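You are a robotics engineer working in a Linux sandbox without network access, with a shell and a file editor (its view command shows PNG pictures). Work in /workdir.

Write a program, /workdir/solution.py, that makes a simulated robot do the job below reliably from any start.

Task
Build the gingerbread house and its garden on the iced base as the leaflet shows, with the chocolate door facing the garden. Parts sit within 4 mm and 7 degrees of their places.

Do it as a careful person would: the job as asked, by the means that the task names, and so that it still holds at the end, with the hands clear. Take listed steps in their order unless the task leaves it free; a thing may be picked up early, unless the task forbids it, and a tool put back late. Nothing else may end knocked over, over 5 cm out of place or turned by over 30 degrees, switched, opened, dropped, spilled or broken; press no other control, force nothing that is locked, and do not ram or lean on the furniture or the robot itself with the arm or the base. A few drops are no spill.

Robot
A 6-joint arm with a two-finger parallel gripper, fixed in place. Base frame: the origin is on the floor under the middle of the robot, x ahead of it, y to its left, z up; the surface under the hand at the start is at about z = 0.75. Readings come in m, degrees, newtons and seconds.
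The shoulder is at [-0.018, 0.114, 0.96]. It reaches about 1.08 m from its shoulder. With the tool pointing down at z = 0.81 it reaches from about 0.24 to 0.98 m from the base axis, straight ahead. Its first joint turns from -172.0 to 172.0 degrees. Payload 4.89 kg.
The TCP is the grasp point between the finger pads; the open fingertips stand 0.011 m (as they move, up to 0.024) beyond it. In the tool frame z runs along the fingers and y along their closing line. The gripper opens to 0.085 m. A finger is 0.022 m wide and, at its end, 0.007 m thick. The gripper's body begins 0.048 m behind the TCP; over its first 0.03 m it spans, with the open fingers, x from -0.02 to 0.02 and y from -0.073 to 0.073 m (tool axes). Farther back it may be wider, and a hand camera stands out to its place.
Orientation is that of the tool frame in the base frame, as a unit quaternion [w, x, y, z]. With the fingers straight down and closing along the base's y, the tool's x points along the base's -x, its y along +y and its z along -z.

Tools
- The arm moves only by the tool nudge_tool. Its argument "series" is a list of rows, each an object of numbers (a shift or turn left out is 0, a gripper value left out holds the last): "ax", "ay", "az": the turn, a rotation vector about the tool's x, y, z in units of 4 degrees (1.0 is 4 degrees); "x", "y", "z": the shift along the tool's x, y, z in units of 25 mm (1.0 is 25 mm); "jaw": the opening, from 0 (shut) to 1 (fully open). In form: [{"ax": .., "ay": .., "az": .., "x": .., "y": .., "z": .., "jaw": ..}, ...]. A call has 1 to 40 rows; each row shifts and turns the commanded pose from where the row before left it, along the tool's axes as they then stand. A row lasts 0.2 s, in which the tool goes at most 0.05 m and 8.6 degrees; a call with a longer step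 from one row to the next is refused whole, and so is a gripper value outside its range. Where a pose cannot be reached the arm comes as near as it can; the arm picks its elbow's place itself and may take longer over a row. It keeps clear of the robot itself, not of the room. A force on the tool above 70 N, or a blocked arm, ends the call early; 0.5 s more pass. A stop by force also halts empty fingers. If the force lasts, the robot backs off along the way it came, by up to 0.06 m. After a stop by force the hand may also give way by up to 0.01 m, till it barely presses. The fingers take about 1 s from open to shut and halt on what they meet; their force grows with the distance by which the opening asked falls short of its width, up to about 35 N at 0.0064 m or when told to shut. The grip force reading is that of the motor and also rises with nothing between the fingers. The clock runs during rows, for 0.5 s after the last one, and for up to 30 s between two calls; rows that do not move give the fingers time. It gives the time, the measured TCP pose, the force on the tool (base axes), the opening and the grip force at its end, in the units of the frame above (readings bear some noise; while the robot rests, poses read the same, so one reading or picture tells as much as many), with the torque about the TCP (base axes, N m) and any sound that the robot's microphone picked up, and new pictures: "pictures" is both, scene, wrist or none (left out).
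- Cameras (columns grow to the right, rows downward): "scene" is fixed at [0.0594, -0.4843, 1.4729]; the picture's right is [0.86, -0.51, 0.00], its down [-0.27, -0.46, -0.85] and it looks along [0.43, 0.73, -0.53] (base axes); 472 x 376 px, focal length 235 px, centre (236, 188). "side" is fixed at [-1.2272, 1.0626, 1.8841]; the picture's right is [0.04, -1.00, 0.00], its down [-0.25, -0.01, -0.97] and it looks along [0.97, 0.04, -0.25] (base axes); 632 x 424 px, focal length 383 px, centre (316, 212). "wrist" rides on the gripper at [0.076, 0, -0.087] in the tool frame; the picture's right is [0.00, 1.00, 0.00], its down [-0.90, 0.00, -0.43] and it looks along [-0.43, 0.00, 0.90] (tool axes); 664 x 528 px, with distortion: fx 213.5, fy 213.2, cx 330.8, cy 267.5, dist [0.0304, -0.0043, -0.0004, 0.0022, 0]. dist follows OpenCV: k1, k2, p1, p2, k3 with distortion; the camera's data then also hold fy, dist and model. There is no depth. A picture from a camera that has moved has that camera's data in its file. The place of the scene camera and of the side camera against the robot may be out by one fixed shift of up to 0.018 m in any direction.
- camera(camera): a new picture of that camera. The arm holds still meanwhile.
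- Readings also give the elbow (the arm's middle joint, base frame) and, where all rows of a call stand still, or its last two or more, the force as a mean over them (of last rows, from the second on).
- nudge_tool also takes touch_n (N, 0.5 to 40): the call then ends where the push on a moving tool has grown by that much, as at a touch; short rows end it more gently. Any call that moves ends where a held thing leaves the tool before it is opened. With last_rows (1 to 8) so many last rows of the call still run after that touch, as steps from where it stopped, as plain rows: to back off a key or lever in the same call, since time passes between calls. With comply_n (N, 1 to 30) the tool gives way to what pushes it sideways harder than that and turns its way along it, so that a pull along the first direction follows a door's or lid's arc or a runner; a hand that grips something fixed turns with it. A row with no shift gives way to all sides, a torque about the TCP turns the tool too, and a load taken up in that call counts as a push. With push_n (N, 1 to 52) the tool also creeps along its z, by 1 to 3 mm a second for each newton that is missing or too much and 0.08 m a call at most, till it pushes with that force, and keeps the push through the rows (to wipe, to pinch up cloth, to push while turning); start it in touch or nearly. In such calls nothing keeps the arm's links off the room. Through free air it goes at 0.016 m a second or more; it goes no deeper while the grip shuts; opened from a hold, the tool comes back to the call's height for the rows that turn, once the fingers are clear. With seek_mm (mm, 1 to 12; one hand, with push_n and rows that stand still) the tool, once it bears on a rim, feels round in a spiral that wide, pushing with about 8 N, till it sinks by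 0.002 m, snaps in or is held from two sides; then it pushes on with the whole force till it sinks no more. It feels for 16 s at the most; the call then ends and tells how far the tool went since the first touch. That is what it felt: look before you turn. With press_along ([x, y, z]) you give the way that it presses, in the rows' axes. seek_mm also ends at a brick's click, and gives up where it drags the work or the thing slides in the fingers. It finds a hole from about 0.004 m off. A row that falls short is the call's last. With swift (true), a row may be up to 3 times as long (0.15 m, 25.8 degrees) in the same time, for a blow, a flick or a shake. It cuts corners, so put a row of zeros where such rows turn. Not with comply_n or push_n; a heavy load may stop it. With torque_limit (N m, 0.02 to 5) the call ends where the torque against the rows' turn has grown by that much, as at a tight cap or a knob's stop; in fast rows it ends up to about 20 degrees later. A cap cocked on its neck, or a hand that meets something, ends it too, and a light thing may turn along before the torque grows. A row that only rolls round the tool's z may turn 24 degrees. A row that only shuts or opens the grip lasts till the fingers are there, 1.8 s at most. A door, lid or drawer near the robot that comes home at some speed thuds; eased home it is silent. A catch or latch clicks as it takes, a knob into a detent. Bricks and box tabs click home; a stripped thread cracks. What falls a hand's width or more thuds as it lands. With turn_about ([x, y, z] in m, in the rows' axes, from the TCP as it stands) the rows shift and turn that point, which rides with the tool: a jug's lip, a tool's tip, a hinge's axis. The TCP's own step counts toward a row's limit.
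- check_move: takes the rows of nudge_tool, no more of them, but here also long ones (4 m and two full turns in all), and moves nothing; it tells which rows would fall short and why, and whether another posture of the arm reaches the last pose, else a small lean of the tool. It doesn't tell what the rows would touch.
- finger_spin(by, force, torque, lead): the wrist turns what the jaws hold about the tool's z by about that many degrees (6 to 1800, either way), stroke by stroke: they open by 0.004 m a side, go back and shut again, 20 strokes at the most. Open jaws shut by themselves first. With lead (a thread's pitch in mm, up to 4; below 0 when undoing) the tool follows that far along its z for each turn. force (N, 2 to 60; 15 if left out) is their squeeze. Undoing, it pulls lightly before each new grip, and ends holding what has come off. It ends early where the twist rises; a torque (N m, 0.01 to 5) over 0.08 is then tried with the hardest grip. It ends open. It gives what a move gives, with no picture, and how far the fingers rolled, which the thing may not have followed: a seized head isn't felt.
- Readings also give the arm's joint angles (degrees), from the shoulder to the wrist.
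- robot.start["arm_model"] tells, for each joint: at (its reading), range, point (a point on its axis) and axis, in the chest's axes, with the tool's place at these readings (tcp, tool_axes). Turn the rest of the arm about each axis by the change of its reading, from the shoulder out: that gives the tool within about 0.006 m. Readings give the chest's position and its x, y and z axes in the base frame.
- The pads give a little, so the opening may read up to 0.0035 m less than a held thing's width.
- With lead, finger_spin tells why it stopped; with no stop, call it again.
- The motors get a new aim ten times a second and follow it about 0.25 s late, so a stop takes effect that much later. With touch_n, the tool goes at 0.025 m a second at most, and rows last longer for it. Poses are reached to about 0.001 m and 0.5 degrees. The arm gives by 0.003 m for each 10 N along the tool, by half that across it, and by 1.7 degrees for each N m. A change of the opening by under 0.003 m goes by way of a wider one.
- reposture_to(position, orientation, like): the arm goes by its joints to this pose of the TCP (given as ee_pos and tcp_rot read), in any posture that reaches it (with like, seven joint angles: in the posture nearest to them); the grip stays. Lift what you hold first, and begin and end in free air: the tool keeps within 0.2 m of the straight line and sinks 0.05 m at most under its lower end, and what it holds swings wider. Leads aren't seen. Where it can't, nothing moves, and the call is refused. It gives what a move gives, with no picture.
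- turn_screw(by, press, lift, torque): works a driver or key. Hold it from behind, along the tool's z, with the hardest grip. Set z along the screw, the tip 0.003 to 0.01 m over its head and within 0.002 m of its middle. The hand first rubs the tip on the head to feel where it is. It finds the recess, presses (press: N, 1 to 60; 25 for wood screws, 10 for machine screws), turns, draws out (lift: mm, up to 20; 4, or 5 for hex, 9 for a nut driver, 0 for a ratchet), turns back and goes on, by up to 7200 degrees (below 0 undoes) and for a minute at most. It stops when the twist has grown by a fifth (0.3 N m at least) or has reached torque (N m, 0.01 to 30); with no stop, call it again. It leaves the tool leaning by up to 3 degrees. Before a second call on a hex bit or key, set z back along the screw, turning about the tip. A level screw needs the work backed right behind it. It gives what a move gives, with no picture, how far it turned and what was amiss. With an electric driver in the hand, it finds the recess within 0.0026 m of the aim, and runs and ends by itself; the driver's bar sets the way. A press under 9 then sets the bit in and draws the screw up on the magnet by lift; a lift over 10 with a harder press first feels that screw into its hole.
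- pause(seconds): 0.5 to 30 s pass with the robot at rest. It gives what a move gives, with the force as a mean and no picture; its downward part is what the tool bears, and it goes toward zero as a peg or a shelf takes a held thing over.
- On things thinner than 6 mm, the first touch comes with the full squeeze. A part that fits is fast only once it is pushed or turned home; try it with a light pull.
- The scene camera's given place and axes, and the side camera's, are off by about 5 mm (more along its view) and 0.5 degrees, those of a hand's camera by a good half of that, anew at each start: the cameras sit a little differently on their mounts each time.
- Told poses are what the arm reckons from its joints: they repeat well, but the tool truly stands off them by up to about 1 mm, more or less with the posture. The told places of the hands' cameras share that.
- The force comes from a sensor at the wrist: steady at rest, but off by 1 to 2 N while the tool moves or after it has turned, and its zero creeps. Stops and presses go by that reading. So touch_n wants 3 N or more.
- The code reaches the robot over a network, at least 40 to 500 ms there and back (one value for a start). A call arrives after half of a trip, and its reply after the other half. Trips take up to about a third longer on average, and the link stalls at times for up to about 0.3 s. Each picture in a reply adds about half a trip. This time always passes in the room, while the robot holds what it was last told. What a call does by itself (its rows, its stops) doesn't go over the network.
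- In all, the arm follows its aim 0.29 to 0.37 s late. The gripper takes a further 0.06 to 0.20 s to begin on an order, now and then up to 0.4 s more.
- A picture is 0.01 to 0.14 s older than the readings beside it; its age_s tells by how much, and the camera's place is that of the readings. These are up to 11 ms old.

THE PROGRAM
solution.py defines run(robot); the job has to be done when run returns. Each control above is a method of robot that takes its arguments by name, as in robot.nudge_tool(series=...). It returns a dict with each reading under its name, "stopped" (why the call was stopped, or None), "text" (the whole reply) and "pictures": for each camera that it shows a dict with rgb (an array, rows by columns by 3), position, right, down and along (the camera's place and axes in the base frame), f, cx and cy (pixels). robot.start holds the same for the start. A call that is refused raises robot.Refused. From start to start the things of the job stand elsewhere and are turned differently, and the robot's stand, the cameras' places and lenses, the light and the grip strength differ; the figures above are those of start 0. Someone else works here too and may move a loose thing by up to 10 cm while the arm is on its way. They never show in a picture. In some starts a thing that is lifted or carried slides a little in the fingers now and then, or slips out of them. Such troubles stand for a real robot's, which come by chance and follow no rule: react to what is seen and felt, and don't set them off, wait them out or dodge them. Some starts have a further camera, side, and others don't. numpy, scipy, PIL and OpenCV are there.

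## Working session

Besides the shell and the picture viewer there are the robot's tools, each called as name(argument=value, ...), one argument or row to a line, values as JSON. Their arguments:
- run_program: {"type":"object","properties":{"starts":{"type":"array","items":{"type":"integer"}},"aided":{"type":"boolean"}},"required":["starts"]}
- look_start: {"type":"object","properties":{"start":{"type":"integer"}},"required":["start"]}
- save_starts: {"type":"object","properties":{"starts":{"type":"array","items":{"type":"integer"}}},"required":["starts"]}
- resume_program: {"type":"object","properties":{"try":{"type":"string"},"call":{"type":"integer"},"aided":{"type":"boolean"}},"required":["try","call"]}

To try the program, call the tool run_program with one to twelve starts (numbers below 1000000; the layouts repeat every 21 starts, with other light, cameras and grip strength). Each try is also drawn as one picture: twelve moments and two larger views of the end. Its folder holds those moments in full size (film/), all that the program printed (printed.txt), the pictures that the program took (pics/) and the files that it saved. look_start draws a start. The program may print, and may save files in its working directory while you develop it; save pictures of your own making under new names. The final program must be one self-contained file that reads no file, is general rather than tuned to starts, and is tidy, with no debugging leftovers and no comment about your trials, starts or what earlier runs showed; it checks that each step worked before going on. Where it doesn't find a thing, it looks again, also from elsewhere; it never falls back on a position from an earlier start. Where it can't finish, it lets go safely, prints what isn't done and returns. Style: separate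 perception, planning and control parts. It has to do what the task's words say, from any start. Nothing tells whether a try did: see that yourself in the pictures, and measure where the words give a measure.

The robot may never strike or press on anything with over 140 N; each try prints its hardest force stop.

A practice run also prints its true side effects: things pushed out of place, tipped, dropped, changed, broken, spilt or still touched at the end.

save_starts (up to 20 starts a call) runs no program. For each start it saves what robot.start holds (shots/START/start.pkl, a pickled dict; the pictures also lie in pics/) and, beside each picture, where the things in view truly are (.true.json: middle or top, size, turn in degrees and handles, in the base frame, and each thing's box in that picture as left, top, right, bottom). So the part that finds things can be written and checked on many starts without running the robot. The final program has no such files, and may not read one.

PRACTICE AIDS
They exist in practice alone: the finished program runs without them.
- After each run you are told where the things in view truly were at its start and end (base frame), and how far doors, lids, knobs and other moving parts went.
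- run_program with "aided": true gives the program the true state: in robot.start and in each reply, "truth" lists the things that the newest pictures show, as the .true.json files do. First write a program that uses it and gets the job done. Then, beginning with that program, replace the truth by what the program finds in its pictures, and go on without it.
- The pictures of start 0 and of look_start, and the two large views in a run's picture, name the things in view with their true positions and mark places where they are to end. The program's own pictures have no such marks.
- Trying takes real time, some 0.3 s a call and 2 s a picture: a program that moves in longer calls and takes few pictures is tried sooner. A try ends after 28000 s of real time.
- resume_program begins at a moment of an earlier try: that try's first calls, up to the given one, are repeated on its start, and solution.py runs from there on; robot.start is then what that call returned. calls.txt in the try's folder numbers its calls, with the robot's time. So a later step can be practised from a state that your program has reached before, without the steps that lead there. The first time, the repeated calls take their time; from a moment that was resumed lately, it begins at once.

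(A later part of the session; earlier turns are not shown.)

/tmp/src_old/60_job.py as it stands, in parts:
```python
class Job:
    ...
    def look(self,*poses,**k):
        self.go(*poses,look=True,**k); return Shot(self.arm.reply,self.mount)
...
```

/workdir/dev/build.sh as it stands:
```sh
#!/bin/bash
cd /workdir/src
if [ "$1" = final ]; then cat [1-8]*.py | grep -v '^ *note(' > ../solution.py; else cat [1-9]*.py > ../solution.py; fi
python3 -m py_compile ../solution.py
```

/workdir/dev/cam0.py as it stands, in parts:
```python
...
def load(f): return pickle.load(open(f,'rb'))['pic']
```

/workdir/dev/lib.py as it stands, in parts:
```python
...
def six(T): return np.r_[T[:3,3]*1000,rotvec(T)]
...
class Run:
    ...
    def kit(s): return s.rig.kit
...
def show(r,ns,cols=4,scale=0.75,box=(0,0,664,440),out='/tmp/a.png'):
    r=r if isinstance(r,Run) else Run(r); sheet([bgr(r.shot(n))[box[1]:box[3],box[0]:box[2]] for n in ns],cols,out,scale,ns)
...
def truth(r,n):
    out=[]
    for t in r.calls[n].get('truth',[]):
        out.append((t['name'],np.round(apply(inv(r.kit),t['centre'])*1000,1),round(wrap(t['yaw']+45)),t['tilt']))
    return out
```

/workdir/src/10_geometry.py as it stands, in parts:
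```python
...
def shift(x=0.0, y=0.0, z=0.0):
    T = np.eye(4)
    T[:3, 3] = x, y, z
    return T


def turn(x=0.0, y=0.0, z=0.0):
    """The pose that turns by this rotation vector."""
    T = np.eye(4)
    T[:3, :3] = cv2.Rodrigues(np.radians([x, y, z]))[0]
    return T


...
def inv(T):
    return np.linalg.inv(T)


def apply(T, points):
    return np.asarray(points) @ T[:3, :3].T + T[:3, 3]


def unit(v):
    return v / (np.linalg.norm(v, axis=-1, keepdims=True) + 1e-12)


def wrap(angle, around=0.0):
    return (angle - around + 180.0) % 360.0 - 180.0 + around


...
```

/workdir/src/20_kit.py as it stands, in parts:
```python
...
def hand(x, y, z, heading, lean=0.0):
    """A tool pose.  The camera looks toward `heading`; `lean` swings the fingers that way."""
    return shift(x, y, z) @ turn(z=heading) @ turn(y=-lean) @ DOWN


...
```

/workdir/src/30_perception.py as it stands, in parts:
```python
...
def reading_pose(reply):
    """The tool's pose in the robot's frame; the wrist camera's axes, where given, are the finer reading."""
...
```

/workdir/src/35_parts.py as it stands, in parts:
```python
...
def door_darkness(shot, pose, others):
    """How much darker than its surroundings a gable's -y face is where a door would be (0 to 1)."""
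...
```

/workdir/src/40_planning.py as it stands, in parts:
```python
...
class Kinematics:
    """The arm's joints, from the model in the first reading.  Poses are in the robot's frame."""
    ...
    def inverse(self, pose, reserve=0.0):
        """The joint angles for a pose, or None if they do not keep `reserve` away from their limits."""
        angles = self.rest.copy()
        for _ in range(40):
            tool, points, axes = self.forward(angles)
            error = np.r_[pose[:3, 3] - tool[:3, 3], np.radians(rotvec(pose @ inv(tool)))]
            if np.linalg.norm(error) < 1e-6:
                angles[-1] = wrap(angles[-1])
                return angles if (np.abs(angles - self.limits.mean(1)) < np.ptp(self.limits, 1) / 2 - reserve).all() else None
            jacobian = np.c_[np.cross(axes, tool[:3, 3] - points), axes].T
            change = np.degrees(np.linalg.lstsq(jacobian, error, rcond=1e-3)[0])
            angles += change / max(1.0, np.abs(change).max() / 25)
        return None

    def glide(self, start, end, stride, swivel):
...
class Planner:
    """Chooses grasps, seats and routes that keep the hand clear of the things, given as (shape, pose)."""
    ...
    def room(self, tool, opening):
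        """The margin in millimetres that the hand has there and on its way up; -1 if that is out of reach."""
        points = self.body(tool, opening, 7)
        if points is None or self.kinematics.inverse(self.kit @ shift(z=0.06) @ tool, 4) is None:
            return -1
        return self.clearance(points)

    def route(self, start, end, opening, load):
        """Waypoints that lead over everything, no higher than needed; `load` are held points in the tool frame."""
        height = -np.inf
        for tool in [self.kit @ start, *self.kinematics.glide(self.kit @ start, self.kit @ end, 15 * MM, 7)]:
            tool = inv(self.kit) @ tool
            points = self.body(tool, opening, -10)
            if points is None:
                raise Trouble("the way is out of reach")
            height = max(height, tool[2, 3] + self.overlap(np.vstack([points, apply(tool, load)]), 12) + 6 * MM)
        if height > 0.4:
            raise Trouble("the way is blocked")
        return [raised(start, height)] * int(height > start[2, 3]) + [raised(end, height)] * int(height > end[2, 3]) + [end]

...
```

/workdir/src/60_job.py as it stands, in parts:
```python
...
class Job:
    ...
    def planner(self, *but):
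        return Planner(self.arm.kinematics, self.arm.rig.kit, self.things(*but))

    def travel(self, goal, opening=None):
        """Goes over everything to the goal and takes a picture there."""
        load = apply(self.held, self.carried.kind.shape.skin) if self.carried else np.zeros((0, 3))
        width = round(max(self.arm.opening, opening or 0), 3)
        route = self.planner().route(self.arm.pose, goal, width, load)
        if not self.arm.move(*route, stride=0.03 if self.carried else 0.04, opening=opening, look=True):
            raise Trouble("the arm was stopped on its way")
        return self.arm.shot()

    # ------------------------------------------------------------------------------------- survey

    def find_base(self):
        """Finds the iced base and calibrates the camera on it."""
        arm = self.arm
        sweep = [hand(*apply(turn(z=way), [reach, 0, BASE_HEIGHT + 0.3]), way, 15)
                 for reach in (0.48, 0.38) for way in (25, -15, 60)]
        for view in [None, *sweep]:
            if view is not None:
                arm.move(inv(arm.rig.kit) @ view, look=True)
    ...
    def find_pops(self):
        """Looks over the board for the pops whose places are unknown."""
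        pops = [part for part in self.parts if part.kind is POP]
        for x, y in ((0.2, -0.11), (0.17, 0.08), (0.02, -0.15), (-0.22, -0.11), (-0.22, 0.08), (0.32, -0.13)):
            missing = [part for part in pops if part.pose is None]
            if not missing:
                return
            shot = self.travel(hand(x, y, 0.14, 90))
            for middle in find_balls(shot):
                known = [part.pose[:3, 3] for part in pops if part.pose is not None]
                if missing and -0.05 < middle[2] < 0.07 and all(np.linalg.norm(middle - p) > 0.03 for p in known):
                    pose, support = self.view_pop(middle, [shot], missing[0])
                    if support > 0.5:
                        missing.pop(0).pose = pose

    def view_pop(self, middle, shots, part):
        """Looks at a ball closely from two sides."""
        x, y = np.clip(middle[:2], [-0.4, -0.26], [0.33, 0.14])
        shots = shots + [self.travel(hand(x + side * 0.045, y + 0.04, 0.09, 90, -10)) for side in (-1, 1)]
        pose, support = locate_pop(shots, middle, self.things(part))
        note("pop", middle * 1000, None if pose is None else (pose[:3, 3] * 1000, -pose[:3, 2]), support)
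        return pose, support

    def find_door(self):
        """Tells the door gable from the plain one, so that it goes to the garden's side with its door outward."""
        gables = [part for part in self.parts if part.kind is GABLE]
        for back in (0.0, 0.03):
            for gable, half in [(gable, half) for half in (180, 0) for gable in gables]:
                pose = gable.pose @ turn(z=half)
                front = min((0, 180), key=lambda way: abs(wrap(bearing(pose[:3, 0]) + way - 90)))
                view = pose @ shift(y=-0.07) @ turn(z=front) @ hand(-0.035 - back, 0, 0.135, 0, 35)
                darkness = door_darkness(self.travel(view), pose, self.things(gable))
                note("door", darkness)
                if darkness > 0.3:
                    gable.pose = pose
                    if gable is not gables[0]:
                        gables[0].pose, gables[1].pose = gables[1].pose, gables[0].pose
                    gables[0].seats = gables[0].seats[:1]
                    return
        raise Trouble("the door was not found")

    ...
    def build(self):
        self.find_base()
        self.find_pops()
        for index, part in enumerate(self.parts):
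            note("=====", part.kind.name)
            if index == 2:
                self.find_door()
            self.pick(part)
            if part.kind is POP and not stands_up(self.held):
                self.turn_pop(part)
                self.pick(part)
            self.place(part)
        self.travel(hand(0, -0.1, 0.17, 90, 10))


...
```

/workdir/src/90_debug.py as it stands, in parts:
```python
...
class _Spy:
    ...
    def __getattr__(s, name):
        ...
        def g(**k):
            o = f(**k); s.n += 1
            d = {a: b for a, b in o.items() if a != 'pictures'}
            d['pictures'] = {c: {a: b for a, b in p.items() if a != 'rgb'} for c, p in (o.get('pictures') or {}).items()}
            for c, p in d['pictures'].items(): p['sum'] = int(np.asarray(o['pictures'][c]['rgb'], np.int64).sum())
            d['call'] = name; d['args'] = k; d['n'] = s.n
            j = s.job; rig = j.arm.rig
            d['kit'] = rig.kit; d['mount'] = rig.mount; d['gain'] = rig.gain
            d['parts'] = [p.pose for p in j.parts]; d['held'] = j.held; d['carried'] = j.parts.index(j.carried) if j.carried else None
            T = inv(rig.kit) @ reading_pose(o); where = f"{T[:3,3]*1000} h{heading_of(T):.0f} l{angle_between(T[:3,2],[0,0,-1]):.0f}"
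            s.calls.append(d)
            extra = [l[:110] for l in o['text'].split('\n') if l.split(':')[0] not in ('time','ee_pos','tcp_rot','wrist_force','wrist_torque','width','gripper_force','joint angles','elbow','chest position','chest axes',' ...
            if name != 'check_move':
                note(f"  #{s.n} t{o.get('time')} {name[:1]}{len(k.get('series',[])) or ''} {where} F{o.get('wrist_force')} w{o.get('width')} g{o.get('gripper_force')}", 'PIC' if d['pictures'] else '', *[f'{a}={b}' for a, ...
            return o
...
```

run_program(
  starts=[0,1,2,3],
  aided=true,
)

```text
start 0: the program crashed; ended at 50 s after 15 calls; force stops 0; side effects: house wall0 is still touched; picture: runs/011_start0/film.png
truly, at the start (base frame, m): gingerbread wall middle [0.481, 0.389, 0.794], turned -135.0 degrees; door gable middle [0.413, 0.457, 0.808], turned -135.0 degrees; roof panel middle [0.354, 0.283, 0.772], turned 135.0 degrees; biscuit tree middle [0.735, 0.134, 0.799], turned -135.0 degrees; biscuit fence middle [0.803, 0.067, 0.78], turned -135.0 degrees; cake pop middle [0.686, 0.091, 0.766], turned -84.0 degrees; gingerbread wall middle [0.449, 0.421, 0.794], turned -135.0 degrees; plain gable middle [0.378, 0.491, 0.808], turned -135.0 degrees; roof panel middle [0.265, 0.371, 0.772], turned 135.0 degrees; biscuit tree middle [0.767, 0.103, 0.799], turned -135.0 degrees; biscuit fence middle [0.834, 0.035, 0.78], turned -135.0 degrees; cake pop middle [0.732, -0.011, 0.791], turned 135.0 degrees; candy stick middle [0.654, -0.046, 0.77], turned 45.0 degrees; iced base middle [0.569, 0.223, 0.767], turned -45.0 degrees; gingerbread leaflet middle [0.763, 0.476, 0.883], turned -41.0 degrees; grey pastry board middle [0.555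, 0.209, 0.761], turned -45.0 degrees
truly, at the end (base frame, m): gingerbread wall middle [0.481, 0.389, 0.794], turned -135.0 degrees; door gable middle [0.413, 0.457, 0.808], turned -135.0 degrees; roof panel middle [0.354, 0.283, 0.772], turned 135.0 degrees; biscuit tree middle [0.735, 0.134, 0.799], turned -135.0 degrees; biscuit fence middle [0.803, 0.067, 0.78], turned -135.0 degrees; cake pop middle [0.686, 0.09, 0.766], turned -84.0 degrees; gingerbread wall middle [0.449, 0.421, 0.794], turned -135.0 degrees; plain gable middle [0.378, 0.491, 0.808], turned -135.0 degrees; roof panel middle [0.265, 0.371, 0.772], turned 135.0 degrees; biscuit tree middle [0.767, 0.103, 0.799], turned -135.0 degrees; biscuit fence middle [0.834, 0.035, 0.78], turned -135.0 degrees; cake pop middle [0.732, -0.011, 0.791], turned 135.0 degrees; candy stick middle [0.654, -0.046, 0.77], turned 45.0 degrees; iced base middle [0.569, 0.223, 0.767], turned -45.0 degrees; grey pastry board middle [0.555, 0.209, 0.761], turned -45.0 degrees; gingerbread leaflet middle [0.763, 0.476, 0.883], turned -41.0 degrees
Traceback (most recent call last):
  File "solution.py", line 1229, in run
    try: _run(spy)
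         ~~~~^^^^^
  File "solution.py", line 1188, in run
    job.build()
    ~~~~~~~~~^^
  File "solution.py", line 1177, in build
    self.pick(part)
    ~~~~~~~~~^^^^^^
  File "solution.py", line 1118, in pick
    arm.shot()
    ~~~~~~~~^^
  File "solution.py", line 948, in shot
    self.reply = {**self.reply, **self.robot.camera(camera="wrist")}
                                  ~~~~~~~~~~~~~~~~~^^^^^^^^^^^^^^^^
  File "solution.py", line 1215, in g
    T = inv(rig.kit) @ reading_pose(o); where = f"{T[:3,3]*1000} h{heading_of(T):.0f} l{angle_between(T[:3,2],[0,0,-1]):.0f}"
                       ~~~~~~~~~~~~^^^
  File "solution.py", line 368, in reading_pose
    T = shift(*reply["ee_pos"])
               ~~~~~^^^^^^^^^^
KeyError: 'ee_pos'

start 1: the program ran to its end; ended at 26 s after 6 calls; force stops 0; side effects: none; picture: runs/011_start1/film.png
truly, at the start (base frame, m): gingerbread wall middle [0.552, 0.53, 0.794], turned -135.0 degrees; door gable middle [0.483, 0.599, 0.808], turned -135.0 degrees; roof panel middle [0.424, 0.424, 0.772], turned 135.0 degrees; biscuit tree middle [0.806, 0.276, 0.799], turned -135.0 degrees; biscuit fence middle [0.873, 0.209, 0.78], turned -135.0 degrees; cake pop middle [0.558, 0.193, 0.766], turned -113.0 degrees; gingerbread wall middle [0.52, 0.562, 0.794], turned -135.0 degrees; plain gable middle [0.449, 0.633, 0.808], turned -135.0 degrees; roof panel middle [0.336, 0.513, 0.772], turned 135.0 degrees; biscuit tree middle [0.838, 0.244, 0.799], turned -135.0 degrees; biscuit fence middle [0.905, 0.177, 0.78], turned -135.0 degrees; cake pop middle [0.8, 0.317, 0.766], turned 134.0 degrees; candy stick middle [0.725, 0.095, 0.77], turned 45.0 degrees; grey pastry board middle [0.626, 0.35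, 0.761], turned -45.0 degrees; iced base middle [0.64, 0.364, 0.767], turned -45.0 degrees
truly, at the end (base frame, m): gingerbread wall middle [0.552, 0.53, 0.794], turned -135.0 degrees; door gable middle [0.483, 0.599, 0.808], turned -135.0 degrees; roof panel middle [0.424, 0.424, 0.772], turned 135.0 degrees; biscuit tree middle [0.806, 0.276, 0.799], turned -135.0 degrees; biscuit fence middle [0.873, 0.209, 0.78], turned -135.0 degrees; cake pop middle [0.558, 0.193, 0.766], turned -113.0 degrees; gingerbread wall middle [0.52, 0.562, 0.794], turned -135.0 degrees; plain gable middle [0.449, 0.633, 0.808], turned -135.0 degrees; roof panel middle [0.336, 0.513, 0.772], turned 135.0 degrees; biscuit tree middle [0.838, 0.244, 0.799], turned -135.0 degrees; biscuit fence middle [0.905, 0.177, 0.78], turned -135.0 degrees; cake pop middle [0.8, 0.317, 0.766], turned 134.0 degrees; candy stick middle [0.725, 0.095, 0.77], turned 45.0 degrees; grey pastry board middle [0.626, 0.35, 0.761], turned -45.0 degrees; iced base middle [0.64, 0.364, 0.767], turned -45.0 degrees
Not done: the arm does not reach there

start 2: the program crashed; ended at 45 s after 15 calls; force stops 0; side effects: house wall0 is still touched; picture: runs/011_start2/film.png
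truly, at the start (base frame, m): gingerbread wall middle [0.445, 0.424, 0.794], turned -135.0 degrees; door gable middle [0.377, 0.492, 0.808], turned -135.0 degrees; roof panel middle [0.318, 0.318, 0.772], turned 135.0 degrees; biscuit tree middle [0.7, 0.17, 0.799], turned -135.0 degrees; biscuit fence middle [0.767, 0.103, 0.78], turned -135.0 degrees; cake pop middle [0.636, 0.109, 0.766], turned 72.0 degrees; gingerbread wall middle [0.414, 0.456, 0.794], turned -135.0 degrees; plain gable middle [0.343, 0.527, 0.808], turned -135.0 degrees; roof panel middle [0.23, 0.407, 0.772], turned 135.0 degrees; biscuit tree middle [0.732, 0.138, 0.799], turned -135.0 degrees; biscuit fence middle [0.799, 0.071, 0.78], turned -135.0 degrees; cake pop middle [0.696, 0.025, 0.791], turned 135.0 degrees; candy stick middle [0.619, -0.011, 0.77], turned 45.0 degrees; iced base middle [0.534, 0.258, 0.767], turned -45.0 degrees; grey pastry board middle [0.52, 0.244, 0.761], turned -45.0 degrees
truly, at the end (base frame, m): gingerbread wall middle [0.445, 0.424, 0.794], turned -135.0 degrees; door gable middle [0.377, 0.492, 0.808], turned -135.0 degrees; roof panel middle [0.318, 0.318, 0.772], turned 135.0 degrees; biscuit tree middle [0.7, 0.17, 0.799], turned -135.0 degrees; biscuit fence middle [0.767, 0.103, 0.78], turned -135.0 degrees; cake pop middle [0.636, 0.109, 0.766], turned 72.0 degrees; gingerbread wall middle [0.414, 0.456, 0.794], turned -135.0 degrees; plain gable middle [0.343, 0.527, 0.808], turned -135.0 degrees; roof panel middle [0.23, 0.407, 0.772], turned 135.0 degrees; biscuit tree middle [0.732, 0.138, 0.799], turned -135.0 degrees; biscuit fence middle [0.799, 0.071, 0.78], turned -135.0 degrees; cake pop middle [0.696, 0.025, 0.791], turned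 135.0 degrees; candy stick middle [0.619, -0.011, 0.77], turned 45.0 degrees; iced base middle [0.534, 0.258, 0.767], turned -45.0 degrees; grey pastry board middle [0.52, 0.244, 0.761], turned -45.0 degrees; gingerbread leaflet middle [0.727, 0.504, 0.883], turned -44.0 degrees
Traceback (most recent call last):
  File "solution.py", line 1229, in run
    try: _run(spy)
         ~~~~^^^^^
  File "solution.py", line 1188, in run
    job.build()
    ~~~~~~~~~^^
  File "solution.py", line 1177, in build
    self.pick(part)
    ~~~~~~~~~^^^^^^
  File "solution.py", line 1118, in pick
    arm.shot()
    ~~~~~~~~^^
  File "solution.py", line 948, in shot
    self.reply = {**self.reply, **self.robot.camera(camera="wrist")}
                                  ~~~~~~~~~~~~~~~~~^^^^^^^^^^^^^^^^
  File "solution.py", line 1215, in g
    T = inv(rig.kit) @ reading_pose(o); where = f"{T[:3,3]*1000} h{heading_of(T):.0f} l{angle_between(T[:3,2],[0,0,-1]):.0f}"
                       ~~~~~~~~~~~~^^^
  File "solution.py", line 368, in reading_pose
    T = shift(*reply["ee_pos"])
               ~~~~~^^^^^^^^^^
KeyError: 'ee_pos'

start 3: the program ran to its end; ended at 32 s after 8 calls; force stops 0; side effects: none; picture: runs/011_start3/film.png
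truly, at the start (base frame, m): gingerbread wall middle [0.481, 0.53, 0.794], turned -135.0 degrees; door gable middle [0.413, 0.599, 0.808], turned -135.0 degrees; roof panel middle [0.354, 0.424, 0.772], turned 135.0 degrees; biscuit tree middle [0.735, 0.276, 0.799], turned -135.0 degrees; biscuit fence middle [0.803, 0.209, 0.78], turned -135.0 degrees; cake pop middle [0.806, 0.336, 0.763], turned -21.0 degrees; gingerbread wall middle [0.449, 0.562, 0.794], turned -135.0 degrees; plain gable middle [0.378, 0.633, 0.808], turned -135.0 degrees; roof panel middle [0.265, 0.513, 0.772], turned 135.0 degrees; biscuit tree middle [0.767, 0.244, 0.799], turned -135.0 degrees; biscuit fence middle [0.834, 0.177, 0.78], turned -135.0 degrees; cake pop middle [0.732, 0.131, 0.791], turned 135.0 degrees; candy stick middle [0.654, 0.095, 0.77], turned 45.0 degrees
truly, at the end (base frame, m): gingerbread wall middle [0.481, 0.53, 0.794], turned -135.0 degrees; door gable middle [0.413, 0.599, 0.808], turned -135.0 degrees; roof panel middle [0.354, 0.424, 0.772], turned 135.0 degrees; biscuit tree middle [0.735, 0.276, 0.799], turned -135.0 degrees; biscuit fence middle [0.803, 0.209, 0.78], turned -135.0 degrees; cake pop middle [0.806, 0.336, 0.763], turned -21.0 degrees; gingerbread wall middle [0.449, 0.562, 0.794], turned -135.0 degrees; plain gable middle [0.378, 0.633, 0.808], turned -135.0 degrees; roof panel middle [0.265, 0.513, 0.772], turned 135.0 degrees; biscuit tree middle [0.767, 0.244, 0.799], turned -135.0 degrees; biscuit fence middle [0.834, 0.177, 0.78], turned -135.0 degrees; candy stick middle [0.654, 0.095, 0.77], turned 45.0 degrees; gingerbread leaflet middle [0.739, 0.625, 0.883], turned -39.0 degrees; iced base middle [0.569, 0.364, 0.767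], turned -45.0 degrees; grey pastry board middle [0.555, 0.35, 0.761], turned -45.0 degrees
Not done: the arm does not reach there
```

```bash
cd /workdir; ls runs; for d in runs/011*; do echo $d; grep -v '^  #' $d/log.txt | cut -c1-200; done | head -300
```

```text
002_start20
003_start0
004_start0
005_start0
006_start0
007_start0
008_start0
009_start0
009_start17
009_start2
010_start0
011_start0
011_start1
011_start2
011_start3
runs/011_start0
spot 0.875
spot 0.928
calibrate [569.27 222.44 775.72   0.00   0.00 -45.12] [ 2.38  1.08  6.69  0.13 -0.04  0.14] [ 1.18  1.16  1.19] 0.999
pop [283.14 -45.18  28.63] (array([279.97, -49.50,  35.14]), array([ 0.06,  0.03, -1.00])) 0.807
pop [163.69 -20.20 -13.32] (array([164.17, -25.30,  -5.27]), array([ 0.61,  0.77, -0.21])) 0.913
===== wall
fit wall [-180.10   55.40  -18.23   -0.09   -0.11   89.99] [ 0.40  0.10 -0.23 -0.13 -0.01 -0.01] 0.919 opening 0.02
Traceback (most recent call last):
  File "solution.py", line 1229, in run
    try: _run(spy)
         ~~~~^^^^^
  File "solution.py", line 1188, in run
    job.build()
    ~~~~~~~~~^^
  File "solution.py", line 1177, in build
    self.pick(part)
    ~~~~~~~~~^^^^^^
  File "solution.py", line 1118, in pick
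    arm.shot()
    ~~~~~~~~^^
  File "solution.py", line 948, in shot
    self.reply = {**self.reply, **self.robot.camera(camera="wrist")}
                                  ~~~~~~~~~~~~~~~~~^^^^^^^^^^^^^^^^
  File "solution.py", line 1215, in g
    T = inv(rig.kit) @ reading_pose(o); where = f"{T[:3,3]*1000} h{heading_of(T):.0f} l{angle_between(T[:3,2],[0,0,-1]):.0f}"
                       ~~~~~~~~~~~~^^^
  File "solution.py", line 368, in reading_pose
    T = shift(*reply["ee_pos"])
               ~~~~~^^^^^^^^^^
KeyError: 'ee_pos'

real time 48.369 cpu 8.914 3.13.15 (main, Aug  5 2026, 12:25:43) [GCC 15.3.0]
runs/011_start1
spot 0.915
spot 0.87
calibrate [640.32 364.72 776.07   0.00   0.00 -45.01] [-0.60  0.51 -3.64  0.13  0.24 -0.19] [ 1.04  1.03  1.07] 1.0
TROUBLE the arm does not reach there
real time 22.785 cpu 3.479 3.13.15 (main, Aug  5 2026, 12:25:43) [GCC 15.3.0]
runs/011_start2
spot 0.777
spot 0.934
calibrate [533.66 258.12 775.33   0.00   0.00 -44.94] [-0.75  1.37  5.34  0.24  0.31 -0.27] [ 0.91  0.93  0.97] 0.998
pop [195.15 -18.97 -16.34] (array([195.25, -25.54,  -5.96]), array([-0.89, -0.42, -0.19])) 0.932
pop [284.02 -43.13  24.12] (array([279.84, -50.27,  34.40]), array([ 0.16,  0.02, -0.99])) 0.897
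===== wall
fit wall [-179.61   55.71  -18.24   -0.15    0.10   90.00] [ 0.71 -0.39 -0.24 -0.03  0.16  0.00] 0.875 opening 0.02
Traceback (most recent call last):
  File "solution.py", line 1229, in run
    try: _run(spy)
         ~~~~^^^^^
  File "solution.py", line 1188, in run
    job.build()
    ~~~~~~~~~^^
  File "solution.py", line 1177, in build
    self.pick(part)
    ~~~~~~~~~^^^^^^
  File "solution.py", line 1118, in pick
    arm.shot()
    ~~~~~~~~^^
  File "solution.py", line 948, in shot
    self.reply = {**self.reply, **self.robot.camera(camera="wrist")}
                                  ~~~~~~~~~~~~~~~~~^^^^^^^^^^^^^^^^
  File "solution.py", line 1215, in g
    T = inv(rig.kit) @ reading_pose(o); where = f"{T[:3,3]*1000} h{heading_of(T):.0f} l{angle_between(T[:3,2],[0,0,-1]):.0f}"
                       ~~~~~~~~~~~~^^^
  File "solution.py", line 368, in reading_pose
    T = shift(*reply["ee_pos"])
               ~~~~~^^^^^^^^^^
KeyError: 'ee_pos'

real time 46.497 cpu 8.567 3.13.15 (main, Aug  5 2026, 12:25:43) [GCC 15.3.0]
runs/011_start3
spot 0.562
spot 0.9
spot 0.906
calibrate [569.28 364.16 775.68   0.00   0.00 -45.01] [ 1.21  3.27 -1.45 -0.01  0.06  0.05] [ 0.82  0.86  0.98] 0.998
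TROUBLE the arm does not reach there
real time 27.804 cpu 4.101 3.13.15 (main, Aug  5 2026, 12:25:43) [GCC 15.3.0]
```

```bash
cd /workdir; tail -3 runs/011_start1/log.txt | cut -c1-200; tail -3 runs/011_start3/log.txt | cut -c1-200; cd src; python3 - <<'E'
p='90_debug.py'; s=open(p).read()
s=s.replace("o = f(**k); s.n += 1\n","o = f(**k); s.n += 1\n            if 'ee_pos' not in o: o = {**s.job.arm.reply, **o}\n")
open(p,'w').write(s)
p='40_planning.py'; s=open(p).read()
s=s.replace('''            angles += change / max(1.0, np.abs(change).max() / 25)
''','''            angles += change / max(1.0, np.abs(change).max() / 25)
            angles[2] = max(angles[2], 1.0)      # the elbow stays bent the same way
''')
s=s.replace('''    def route(self''','''    def viewpoint(self, view):
        """The view, drawn toward the middle of the arm's range till the arm can take it."""
        outward = unit((self.kit @ view)[:3, 3] * [1, 1, 0])
        inward = self.kit[:3, :3].T @ outward * np.sign(0.6 - (self.kit @ view)[:3, 3] @ outward)
        views = (shift(*inward * 0.02 * k) @ view for k in range(12))
        return next((view for view in views if self.room(view, 0.04) >= 7), view)

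    def route(self''')
open(p,'w').write(s)
p='60_job.py'; s=open(p).read()
s=s.replace('''    # ------------------------------------------------------------------------------------- survey
''','''    def look(self, view):
        return self.travel(self.planner().viewpoint(view), 0.04)

    # ------------------------------------------------------------------------------------- survey
''')
s=s.replace("self.travel(hand(x, y, 0.14, 90))","self.look(hand(x, y, 0.14, 90))").replace("[self.travel(hand(x + side","[self.look(hand(x + side").replace("door_darkness(self.travel(view)","door_darkness(self.look(view)").replace("self.travel(hand(0, -0.1, 0.17, 90, 10))","self.look(hand(0, -0.1, 0.17, 90, 10))")
open(p,'w').write(s)
E
cd ../dev; cat > /tmp/t.py <<'E'
from lib import *
for k in (1,3):
    st=pickle.load(open(f'/workdir/shots/{k}/start.pkl','rb')); r=Run(11,k)
    K=Kinematics(st)
    for v in (hand(0.1,0.12,0.09,90,-10),hand(0.191,0.12,0.09,90,-10),hand(0.23,0.18,0.09,90,-10),hand(0.32,0.055,0.13,90)):
        print(K.inverse(r.kit@v), six(Planner(K,r.kit,[]).viewpoint(v)))
import glob
for k in range(20):
    d=json.load(open(f'/workdir/shots/{k}/pics/000_scene.true.json'))['things']
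    b=[t for t in d if t['name']=='iced base'][0]; kit=shift(*b['centre'][:2],0.776)@turn(z=b['yaw'])
    print(k,b['centre'],[(np.round(apply(inv(kit),t['centre'])*1000).astype(int).tolist(),round(wrap(t['yaw']+45+90)),t['tilt']) for t in d if t['name']=='cake pop'])
E
python3 - < /tmp/t.py
```

```text
  #6 t25.9 n15 [ 200.78 -109.65  140.03] h90 l0 F[-2.4, -2.5, 1.5] w0.0853 g0.1 PIC
TROUBLE the arm does not reach there
real time 22.785 cpu 3.479 3.13.15 (main, Aug  5 2026, 12:25:43) [GCC 15.3.0]
  #8 t31.7 n15 [ 149.85  179.40   90.52] h90 l10 F[0.7, -1.4, 1.1] w0.0853 g0.1 PIC
TROUBLE the arm does not reach there
real time 27.804 cpu 4.101 3.13.15 (main, Aug  5 2026, 12:25:43) [GCC 15.3.0]
[ 19.21  60.41  36.93  88.38  94.35 -25.44] [ 100.00  120.00   90.00  122.05 -122.05   10.68]
[ 13.95  69.22  19.58  80.26  95.15 -30.65] [ 182.58  101.86   90.00  122.05 -122.05   10.68]
None [ 195.57  107.79   90.00  122.05 -122.05   10.68]
[  2.92  58.55  36.42  95.04  90.00 -42.07] [ 320.00   55.00  130.00 -127.28  127.28    0.00]
[ 20.86  49.19  58.33  98.44  94.10 -23.78] [ 100.00  120.00   90.00  122.05 -122.05   10.68]
[ 15.11  53.67  50.02  95.06  94.98 -29.48] [ 191.00  120.00   90.00  122.05 -122.05   10.68]
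[ 14.86  71.41  15.16  77.96  95.02 -29.73] [ 213.70  143.47   90.00  122.05 -122.05   10.68]
[  3.15  46.02  59.90 105.99  90.01 -41.81] [ 320.00   55.00  130.00 -127.28  127.28    0.00]
0 [0.569, 0.223, 0.767] [([176, -11, -10], 51, 79), ([281, -50, 15], -90, 0)]
1 [0.64, 0.364, 0.767] [([63, -179, -10], 22, 79), ([146, 80, -10], -91, 79)]
2 [0.534, 0.258, 0.767] [([177, -33, -10], -153, 79), ([279, -50, 15], -90, 0)]Traceback (most recent call last):
  File "<stdin>", line 10, in <module>
IndexError: list index out of range
```

```bash
cd /workdir/src; sed -i 's/\[-0.4, -0.26\], \[0.33, 0.14\]/[-0.4, -0.26], [0.3, 0.08]/' 60_job.py; ../dev/build.sh
```

```text
(no output)
```

run_program(
  starts=[0,1],
  aided=true,
)

```text
start 0: the program ran to its end; ended at 119 s after 42 calls; force stops 0; side effects: none; picture: runs/012_start0/film.png
truly, at the start (base frame, m): gingerbread wall middle [0.481, 0.389, 0.794], turned -135.0 degrees; door gable middle [0.413, 0.457, 0.808], turned -135.0 degrees; roof panel middle [0.354, 0.283, 0.772], turned 135.0 degrees; biscuit tree middle [0.735, 0.134, 0.799], turned -135.0 degrees; biscuit fence middle [0.803, 0.067, 0.78], turned -135.0 degrees; cake pop middle [0.686, 0.091, 0.766], turned -84.0 degrees; gingerbread wall middle [0.449, 0.421, 0.794], turned -135.0 degrees; plain gable middle [0.378, 0.491, 0.808], turned -135.0 degrees; roof panel middle [0.265, 0.371, 0.772], turned 135.0 degrees; biscuit tree middle [0.767, 0.103, 0.799], turned -135.0 degrees; biscuit fence middle [0.834, 0.035, 0.78], turned -135.0 degrees; cake pop middle [0.732, -0.011, 0.791], turned 135.0 degrees; candy stick middle [0.654, -0.046, 0.77], turned 45.0 degrees; iced base middle [0.569, 0.223, 0.767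], turned -45.0 degrees; gingerbread leaflet middle [0.763, 0.476, 0.883], turned -41.0 degrees; grey pastry board middle [0.555, 0.209, 0.761], turned -45.0 degrees
truly, at the end (base frame, m): gingerbread wall middle [0.628, 0.22, 0.801], turned -135.0 degrees; door gable middle [0.413, 0.457, 0.808], turned -135.0 degrees; roof panel middle [0.354, 0.283, 0.772], turned 135.0 degrees; biscuit tree middle [0.735, 0.134, 0.799], turned -135.0 degrees; biscuit fence middle [0.803, 0.067, 0.78], turned -135.0 degrees; cake pop middle [0.686, 0.09, 0.766], turned -84.0 degrees; gingerbread wall middle [0.567, 0.281, 0.801], turned -135.0 degrees; plain gable middle [0.378, 0.491, 0.808], turned -135.0 degrees; roof panel middle [0.265, 0.371, 0.772], turned 135.0 degrees; biscuit tree middle [0.767, 0.103, 0.799], turned -135.0 degrees; biscuit fence middle [0.834, 0.035, 0.78], turned -135.0 degrees; cake pop middle [0.732, -0.011, 0.791], turned 135.0 degrees; candy stick middle [0.654, -0.046, 0.77], turned 45.0 degrees; iced base middle [0.569, 0.223, 0.767], turned -45.0 degrees; grey pastry board middle [0.555, 0.209, 0.761], turned -45.0 degrees; gingerbread leaflet middle [0.763, 0.476, 0.883], turned -41.0 degrees
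Not done: the door was not found

start 1: the program ran to its end; ended at 150 s after 53 calls; force stops 0; side effects: house wall1 is still touched; picture: runs/012_start1/film.png
truly, at the start (base frame, m): gingerbread wall middle [0.552, 0.53, 0.794], turned -135.0 degrees; door gable middle [0.483, 0.599, 0.808], turned -135.0 degrees; roof panel middle [0.424, 0.424, 0.772], turned 135.0 degrees; biscuit tree middle [0.806, 0.276, 0.799], turned -135.0 degrees; biscuit fence middle [0.873, 0.209, 0.78], turned -135.0 degrees; cake pop middle [0.558, 0.193, 0.766], turned -113.0 degrees; gingerbread wall middle [0.52, 0.562, 0.794], turned -135.0 degrees; plain gable middle [0.449, 0.633, 0.808], turned -135.0 degrees; roof panel middle [0.336, 0.513, 0.772], turned 135.0 degrees; biscuit tree middle [0.838, 0.244, 0.799], turned -135.0 degrees; biscuit fence middle [0.905, 0.177, 0.78], turned -135.0 degrees; cake pop middle [0.8, 0.317, 0.766], turned 134.0 degrees; candy stick middle [0.725, 0.095, 0.77], turned 45.0 degrees; grey pastry board middle [0.626, 0.35, 0.761], turned -45.0 degrees; iced base middle [0.64, 0.364, 0.767], turned -45.0 degrees
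truly, at the end (base frame, m): gingerbread wall middle [0.698, 0.362, 0.801], turned -135.0 degrees; door gable middle [0.483, 0.599, 0.808], turned -135.0 degrees; roof panel middle [0.424, 0.424, 0.772], turned 135.0 degrees; biscuit tree middle [0.806, 0.276, 0.799], turned -135.0 degrees; biscuit fence middle [0.873, 0.209, 0.78], turned -135.0 degrees; cake pop middle [0.558, 0.193, 0.766], turned -113.0 degrees; gingerbread wall middle [0.635, 0.421, 0.807], turned -135.0 degrees; plain gable middle [0.449, 0.633, 0.808], turned -135.0 degrees; roof panel middle [0.336, 0.513, 0.772], turned 135.0 degrees; biscuit tree middle [0.838, 0.244, 0.799], turned -135.0 degrees; biscuit fence middle [0.905, 0.177, 0.78], turned -135.0 degrees; cake pop middle [0.8, 0.317, 0.766], turned 134.0 degrees; candy stick middle [0.725, 0.095, 0.77], turned 45.0 degrees; iced base middle [0.64, 0.364, 0.767], turned -45.0 degrees; grey pastry board middle [0.626, 0.35, 0.761], turned -45.0 degrees; gingerbread leaflet middle [0.855, 0.587, 0.883], turned -34.0 degrees
Not done: it does not go into its place
```

```bash
cd /workdir; for d in runs/012*; do echo $d; grep -v '^  #' $d/log.txt | cut -c1-170; done | head -300
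```

```text
runs/012_start0
spot 0.875
spot 0.922
calibrate [569.24 222.46 775.73   0.00   0.00 -45.10] [ 2.37  1.20  6.71  0.16 -0.04  0.14] [ 1.18  1.16  1.19] 0.999
pop [280.57 -48.37  33.33] (array([279.85, -49.41,  34.98]), array([ 0.06,  0.03, -1.00])) 0.899
pop [162.76 -14.59 -21.38] (array([163.96, -25.22,  -5.31]), array([ 0.61,  0.76, -0.21])) 0.889
===== wall
fit wall [-180.07   55.58  -18.38   -0.14   -0.05   89.94] [ 0.58  0.07 -0.38 -0.12  0.06 -0.06] 0.912 opening 0.02
   gauge [ 0.12 -0.00 -0.31  0.00  0.01 -0.00] 0.62 [ 0.15  0.00 -0.73  0.00  0.27 -0.00] 0.62
   gauge [ 0.44 -0.00 -0.07 -0.00 -0.45  0.00] 0.69 [ 0.95 -0.00 -1.14 -0.00  0.19  0.00] 0.62
   register [-0.20  0.08  0.16 -0.05 -0.04 -0.02] 350
   gauge [ 0.45 -0.00 -0.06 -0.00 -0.47  0.00] 0.58 [ 2.20 -0.00 -4.06 -0.00  2.12  0.00] 0.92
   seated [ 0.01 -0.84 -0.03 -0.10  0.01 -0.05]
   inspect [-0.96  0.15  0.16  0.27  0.41 -0.52] 0.93
===== wall
fit wall [-224.80   55.45  -18.39   -0.18   -0.03   89.94] [ 0.45 -0.20 -0.39 -0.14  0.10 -0.06] 0.944 opening 0.02
   gauge [-0.04 -0.00 -0.31 -0.00 -0.10  0.00] 0.62 [ 0.01  0.00 -0.98  0.00  0.17 -0.00] 0.56
   gauge [ 0.11 -0.00 -0.34 -0.00 -0.19  0.00] 0.56 [ 0.20  0.00 -2.12  0.00  1.03 -0.00] 1.0
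   register [ 0.28  0.04 -0.03 -0.09 -0.00 -0.00] 299
   gauge [ 0.10 -0.00 -0.27 -0.00 -0.34  0.00] 0.33 [ 2.03  0.00 -4.32  0.00  1.87  0.00] 1.0
   seated [ 0.40 -0.06  0.71 -0.11  0.00 -0.05]
   inspect [-1.36  0.39  0.45  0.41  1.32 -0.29] 0.974
===== gable
door -0.017305017
door 0.08141518
door 0.10798073
door 0.21077436
door -0.14883685
door -0.024321437
door 0.07577014
door 0.2542494
TROUBLE the door was not found
real time 143.848 cpu 18.51 3.13.15 (main, Aug  5 2026, 12:25:43) [GCC 15.3.0]
runs/012_start1
spot 0.915
spot 0.871
calibrate [640.35 364.67 776.11   0.00   0.00 -45.08] [-0.67  0.51 -3.69  0.14  0.23 -0.13] [ 1.04  1.03  1.07] 0.999
pop [142.17 124.65 -27.17] (array([146.99,  99.26,  -6.55]), array([-0.05, -0.98, -0.17])) 0.933
pop [  47.19 -187.31   -4.18] (array([  46.22, -186.70,   -5.66]), array([ 0.89,  0.40, -0.23])) 0.947
===== wall
fit wall [-180.31   54.76  -18.34   -0.00   -0.03   90.01] [-0.24  0.31 -0.34 -0.02 -0.02  0.01] 0.938 opening 0.02
   gauge [-0.06 -0.00 -0.17  0.00 -0.13 -0.00] 0.33 [-0.11 -0.00 -0.50 -0.00 -0.02  0.00] 0.33
   gauge [ 0.00  0.00 -0.18  0.00 -0.14 -0.00] 0.33 [ 1.10  0.00 -2.48  0.00  0.75 -0.00] 1.0
   register [-0.14 -0.13  0.03 -0.04 -0.04  0.02] 376
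   gauge [-0.05 -0.00 -0.13  0.00 -0.29 -0.00] 0.0 [ 0.59  0.00 -1.33  0.00  0.21 -0.00] 0.5
   seated [ 0.32 -0.25 -0.17 -0.02 -0.06 -0.02]
   inspect [-1.73  0.02  0.43  0.14  1.30 -0.02] 0.96
===== wall
fit wall [-225.31   54.74  -18.19   -0.11   -0.03   90.01] [-0.26  0.31 -0.19 -0.09  0.05  0.01] 0.938 opening 0.02
   gauge [-0.02 -0.00 -0.05 -0.00 -0.02  0.00] 0.33 [-0.01 -0.00 -0.13 -0.00 -0.00  0.00] 0.33
   gauge [ 0.13 -0.00 -0.10 -0.00 -0.10  0.00] 0.33 [ 0.58 -0.00 -1.44 -0.00  0.83  0.00] 0.33
   register [ 0.14 -0.30 -0.20 -0.06  0.02  0.00] 332
   gauge [-0.24  0.00 -0.04 -0.00  0.20 -0.00] 0.5 [-0.20 -0.00 -0.23 -0.00  0.46 -0.00] 0.5
   seated [ 0.47  0.20  6.44 -0.15 -0.14 -0.00]
   gauge [-0.16  0.00 -0.17 -0.00  0.18 -0.00] 0.33 [-0.05 -0.00 -0.79 -0.00  0.65  0.00] 0.67
   register [ 0.10 -0.21 -0.16 -0.05  0.01  0.02] 330
   gauge [-0.09  0.00  0.02  0.00  0.15 -0.00] 0.0 [-2.20  0.00  2.05  0.00  5.03  0.00] 0.19
   seated [ 0.57 -0.04  5.39 -0.13  0.21  0.00]
   gauge [-0.13 -0.00 -0.07 -0.00  0.20  0.00] 0.0 [-1.19 -0.00 -1.08 -0.00  2.04 -0.00] 0.67
   register [ 0.19 -0.14 -0.24 -0.04  0.03  0.02] 329
   gauge [-0.14 -0.00  0.06 -0.00  0.23  0.00] 0.0 [-1.57  0.00 -0.52  0.00  1.99 -0.00] 0.5
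   seated [ 0.87  0.35  4.56  0.33 -0.30  0.00]
   gauge [-0.06 -0.00 -0.01 -0.00  0.26  0.00] 0.17 [-1.23  0.00 -0.87  0.00  2.06 -0.00] 0.75
   register [ 0.10 -0.37 -0.16 -0.06  0.03  0.02] 331
   gauge [ 0.01 -0.00  0.13  0.00  0.24 -0.00] 0.12 [-2.26  0.00  2.18  0.00  5.12 -0.00] 0.5
   seated [-1.08  0.29  5.98 -0.16  0.33  0.01]
   gauge [ 0.06 -0.00  0.08  0.00  0.29 -0.00] 0.33 [-1.56 -0.00 -0.77 -0.00  2.54  0.00] 0.67
   register [ 0.17 -0.36 -0.23 -0.05  0.00  0.04] 332
   gauge [-0.01 -0.00  0.12 -0.00  0.25  0.00] 0.25 [-1.57 -0.00 -0.67 -0.00  2.49  0.00] 0.5
   seated [ 1.46  0.56  3.77 -0.14 -0.22  0.00]
   gauge [ 0.02 -0.00  0.07  0.00  0.33  0.00] 0.25 [-1.57  0.00 -0.68  0.00  2.48 -0.00] 0.75
   register [-0.23 -0.46 -0.04 -0.04  0.03  0.05] 327
   gauge [ 0.29 -0.00  0.17 -0.00  0.00 -0.00] 0.0 [-2.19 -0.00 -0.83 -0.00  3.55  0.00] 0.75
   seated [-0.67  0.09  4.86  0.35  0.33  0.00]
   gauge [ 0.31 -0.00  0.19 -0.00  0.29  0.00] 0.42 [-2.23  0.00 -0.77  0.00  3.58  0.00] 0.69
   register [-0.06 -0.55  0.06 -0.03  0.02  0.08] 329
   gauge [-0.15  0.00 -0.16  0.00 -0.08  0.00] 0.38 [-2.55  0.00 -1.00  0.00  4.83 -0.00] 0.81
   seated [ 1.21 -0.48  3.46 -0.16 -0.12 -0.04]
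   gauge [ 0.04 -0.00  0.24  0.00  0.63 -0.00] 0.25 [-2.54 -0.00 -1.05 -0.00  4.80  0.00] 0.75
   register [-0.06 -0.35 -0.23 -0.04  0.03  0.05] 332
   gauge [-0.12  0.00 -0.20 -0.00 -0.16  0.00] 0.5 [-2.54 -0.00 -1.08 -0.00  4.82  0.00] 0.75
   seated [-2.14  0.36  3.54 -0.13  0.35 -0.02]
TROUBLE it does not go into its place
real time 200.404 cpu 20.924 3.13.15 (main, Aug  5 2026, 12:25:43) [GCC 15.3.0]
```

```bash
cd /workdir/dev; grep '^  #' ../runs/012_start1/log.txt | sed -n '22,40p' | cut -c1-150; cat > /tmp/t.py <<'E'
from lib import *
r=Run(12,1)
for n in r.pics[14:]: print(n,[t[1:] for t in truth(r,n) if 'wall' in t[0]][-1:], six(inv(r.kit)@reading_pose(r.calls[n]))[:3])
r=Run(12,0); print(r.pics)
show(r,r.pics[-8:-4],2,1.4,(100,0,560,330))
for k in range(20):
    d={t['name']:t for f in glob.glob(f'/workdir/shots/{k}/pics/*.true.json') for t in json.load(open(f))['things']}
    if 'gingerbread leaflet' in d and 'candy stick' in d:
        kit=shift(*d['candy stick']['centre'][:2],0.776)@turn(z=-45)@shift(-0.25,0.13); l=d['gingerbread leaflet']
        print(k,np.round(kit[:2,3],2),np.round(apply(inv(kit),l['centre'])*1000),l['yaw']+45,l['size'])
E
python3 - < /tmp/t.py
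```

```text
  #22 t72.1 n6 [  42.95   39.57  114.69] h90 l0 F[0.2, 1.1, -0.6] w0.0155 g0.0 PIC
  #23 t76.3 n9 [-225.91   54.77  105.99] h90 l0 F[0.5, -0.6, 0.0] w0.0195 g0.1 PIC
  #24 t78.9 n3 [-225.49   54.77   99.29] h90 l0 F[0.3, 0.8, 0.4] w0.0195 g0.0 
  #25 t82.0 n10 [-225.56   54.14   60.89] h90 l0 F[0.0, -0.5, 0.4] w0.0195 g0.0  touch_n=4
  #26 t83.6 n1 [-225.56   54.14   60.99] h90 l0 F[0.2, -0.7, 0.0] w0.0075 g6.1 
  #27 t83.6 c [-225.56   54.14   60.99] h90 l0 F[0.2, -0.7, 0.0] w0.0075 g6.1 PIC taken
  #28 t86.5 n6 [-225.63   54.21   75.39] h90 l0 F[0.3, -0.3, -1.5] w0.0075 g5.8 PIC
  #29 t90.3 n10 [-42.68  40.38  99.09] h90 l0 F[-0.3, -0.3, -1.2] w0.0075 g6.1 PIC
  #30 t92.4 n4 [-42.68  39.67  83.89] h90 l0 F[0.2, -1.0, -1.1] w0.0075 g6.2 PIC
  #31 t94.8 n4 [-42.96  38.68  81.39] h90 l0 F[0.4, -1.0, -0.6] w0.0075 g5.8 
  #32 t97.2 n11 [-42.96  39.39  75.39] h90 l0 F[1.2, 1.1, 0.1] w0.0075 g6.0 PIC touch_n=4 stopped in row 8: the force on the tool changed by as much a
  #33 t99.5 n3 [-41.90  39.03  84.09] h90 l1 F[-0.7, 0.3, -0.3] w0.0075 g5.4 PIC
  #34 t102.0 n4 [-42.54  39.25  81.19] h90 l1 F[-0.6, 0.7, -0.1] w0.0075 g5.8 
  #35 t104.6 n11 [-42.75  40.02  74.39] h90 l0 F[0.7, 0.1, -0.6] w0.0073 g21.1 PIC touch_n=4 stopped in row 9: the force on the tool changed by as muc
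  #36 t106.9 n3 [-42.89  38.47  83.89] h90 l0 F[0.5, 0.0, -1.7] w0.0067 g20.6 PIC
  #37 t109.5 n4 [-42.47  39.18  81.19] h90 l1 F[0.9, -0.4, -1.6] w0.0067 g19.8 
  #38 t112.2 n11 [-42.40  39.67  73.49] h90 l1 F[-0.8, 0.6, -0.5] w0.0067 g19.9 PIC touch_n=4 stopped in row 9: the force on the tool changed by as mu
  #39 t114.5 n4 [-42.68  38.96  83.99] h90 l0 F[-1.1, 0.2, -0.5] w0.0067 g20.1 PIC
  #40 t117.0 n4 [-42.89  38.04  80.49] h90 l0 F[-1.0, 0.1, -0.6] w0.0067 g20.5 
18 [(array([-224.70,   54.10,   17.90]), -90, 0)] [ 42.95  40.14  84.69]
20 [(array([-224.70,   54.10,   17.90]), -90, 0)] [ 42.81  39.71  69.69]
22 [(array([-224.70,   54.10,   17.90]), -90, 0)] [  42.95   39.57  114.69]
23 [(array([-224.70,   54.10,   17.90]), -90, 0)] [-225.91   54.77  105.99]
27 [(array([-224.70,   54.10,   18.90]), -90, 0)] [-225.56   54.14   60.99]
28 [(array([-225.40,   53.40,   32.90]), -90, 0)] [-225.63   54.21   75.39]
29 [(array([-42.30,  40.20,  55.90]), -90, 0)] [-42.68  40.38  99.09]
30 [(array([-43.00,  39.50,  40.90]), -90, 0)] [-42.68  39.67  83.89]
32 [(array([-43.00,  39.50,  32.90]), -90, 1)] [-42.96  39.39  75.39]
33 [(array([-42.30,  38.80,  41.90]), -90, 1)] [-41.90  39.03  84.09]
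35 [(array([-43.00,  39.50,  31.90]), -90, 3)] [-42.75  40.02  74.39]
36 [(array([-43.00,  38.10,  41.90]), -90, 2)] [-42.89  38.47  83.89]
38 [(array([-43.00,  39.50,  31.90]), -90, 2)] [-42.40  39.67  73.49]
39 [(array([-43.00,  38.10,  41.90]), -90, 3)] [-42.68  38.96  83.99]
41 [(array([-43.00,  38.10,  32.90]), -90, 3)] [-43.10  38.40  74.99]
42 [(array([-42.30,  38.80,  41.90]), -90, 3)] [-42.05  39.18  84.29]
44 [(array([-43.00,  39.50,  30.90]), -90, 3)] [-43.32  40.16  72.69]
45 [(array([-42.30,  37.40,  41.90]), -90, 3)] [-42.61  38.19  84.49]
47 [(array([-43.00,  38.10,  31.90]), -90, 4)] [-42.54  38.68  73.99]
48 [(array([-43.00,  38.10,  41.90]), -90, 4)] [-42.68  38.54  84.19]
50 [(array([-42.30,  38.80,  30.90]), -90, 5)] [-42.54  39.81  72.69]
51 [(array([-42.30,  38.80,  42.90]), -90, 5)] [-42.68  40.24  84.79]
53 [(array([-43.70,  36.00,  30.90]), -90, 5)] [-43.32  37.34  72.49]
[1, 2, 3, 4, 5, 6, 7, 8, 9, 10, 11, 15, 16, 17, 18, 20, 22, 23, 27, 28, 29, 30, 32, 34, 35, 36, 37, 38, 39, 40, 41, 42]
0 [ 0.57  0.22] [-42.00 316.00 107.00] 4.0 [0.42, 0.193, 0.265]
13 [ 0.53  0.26] [-65.00 289.00 107.00] -7.0 [0.42, 0.193, 0.265]
```

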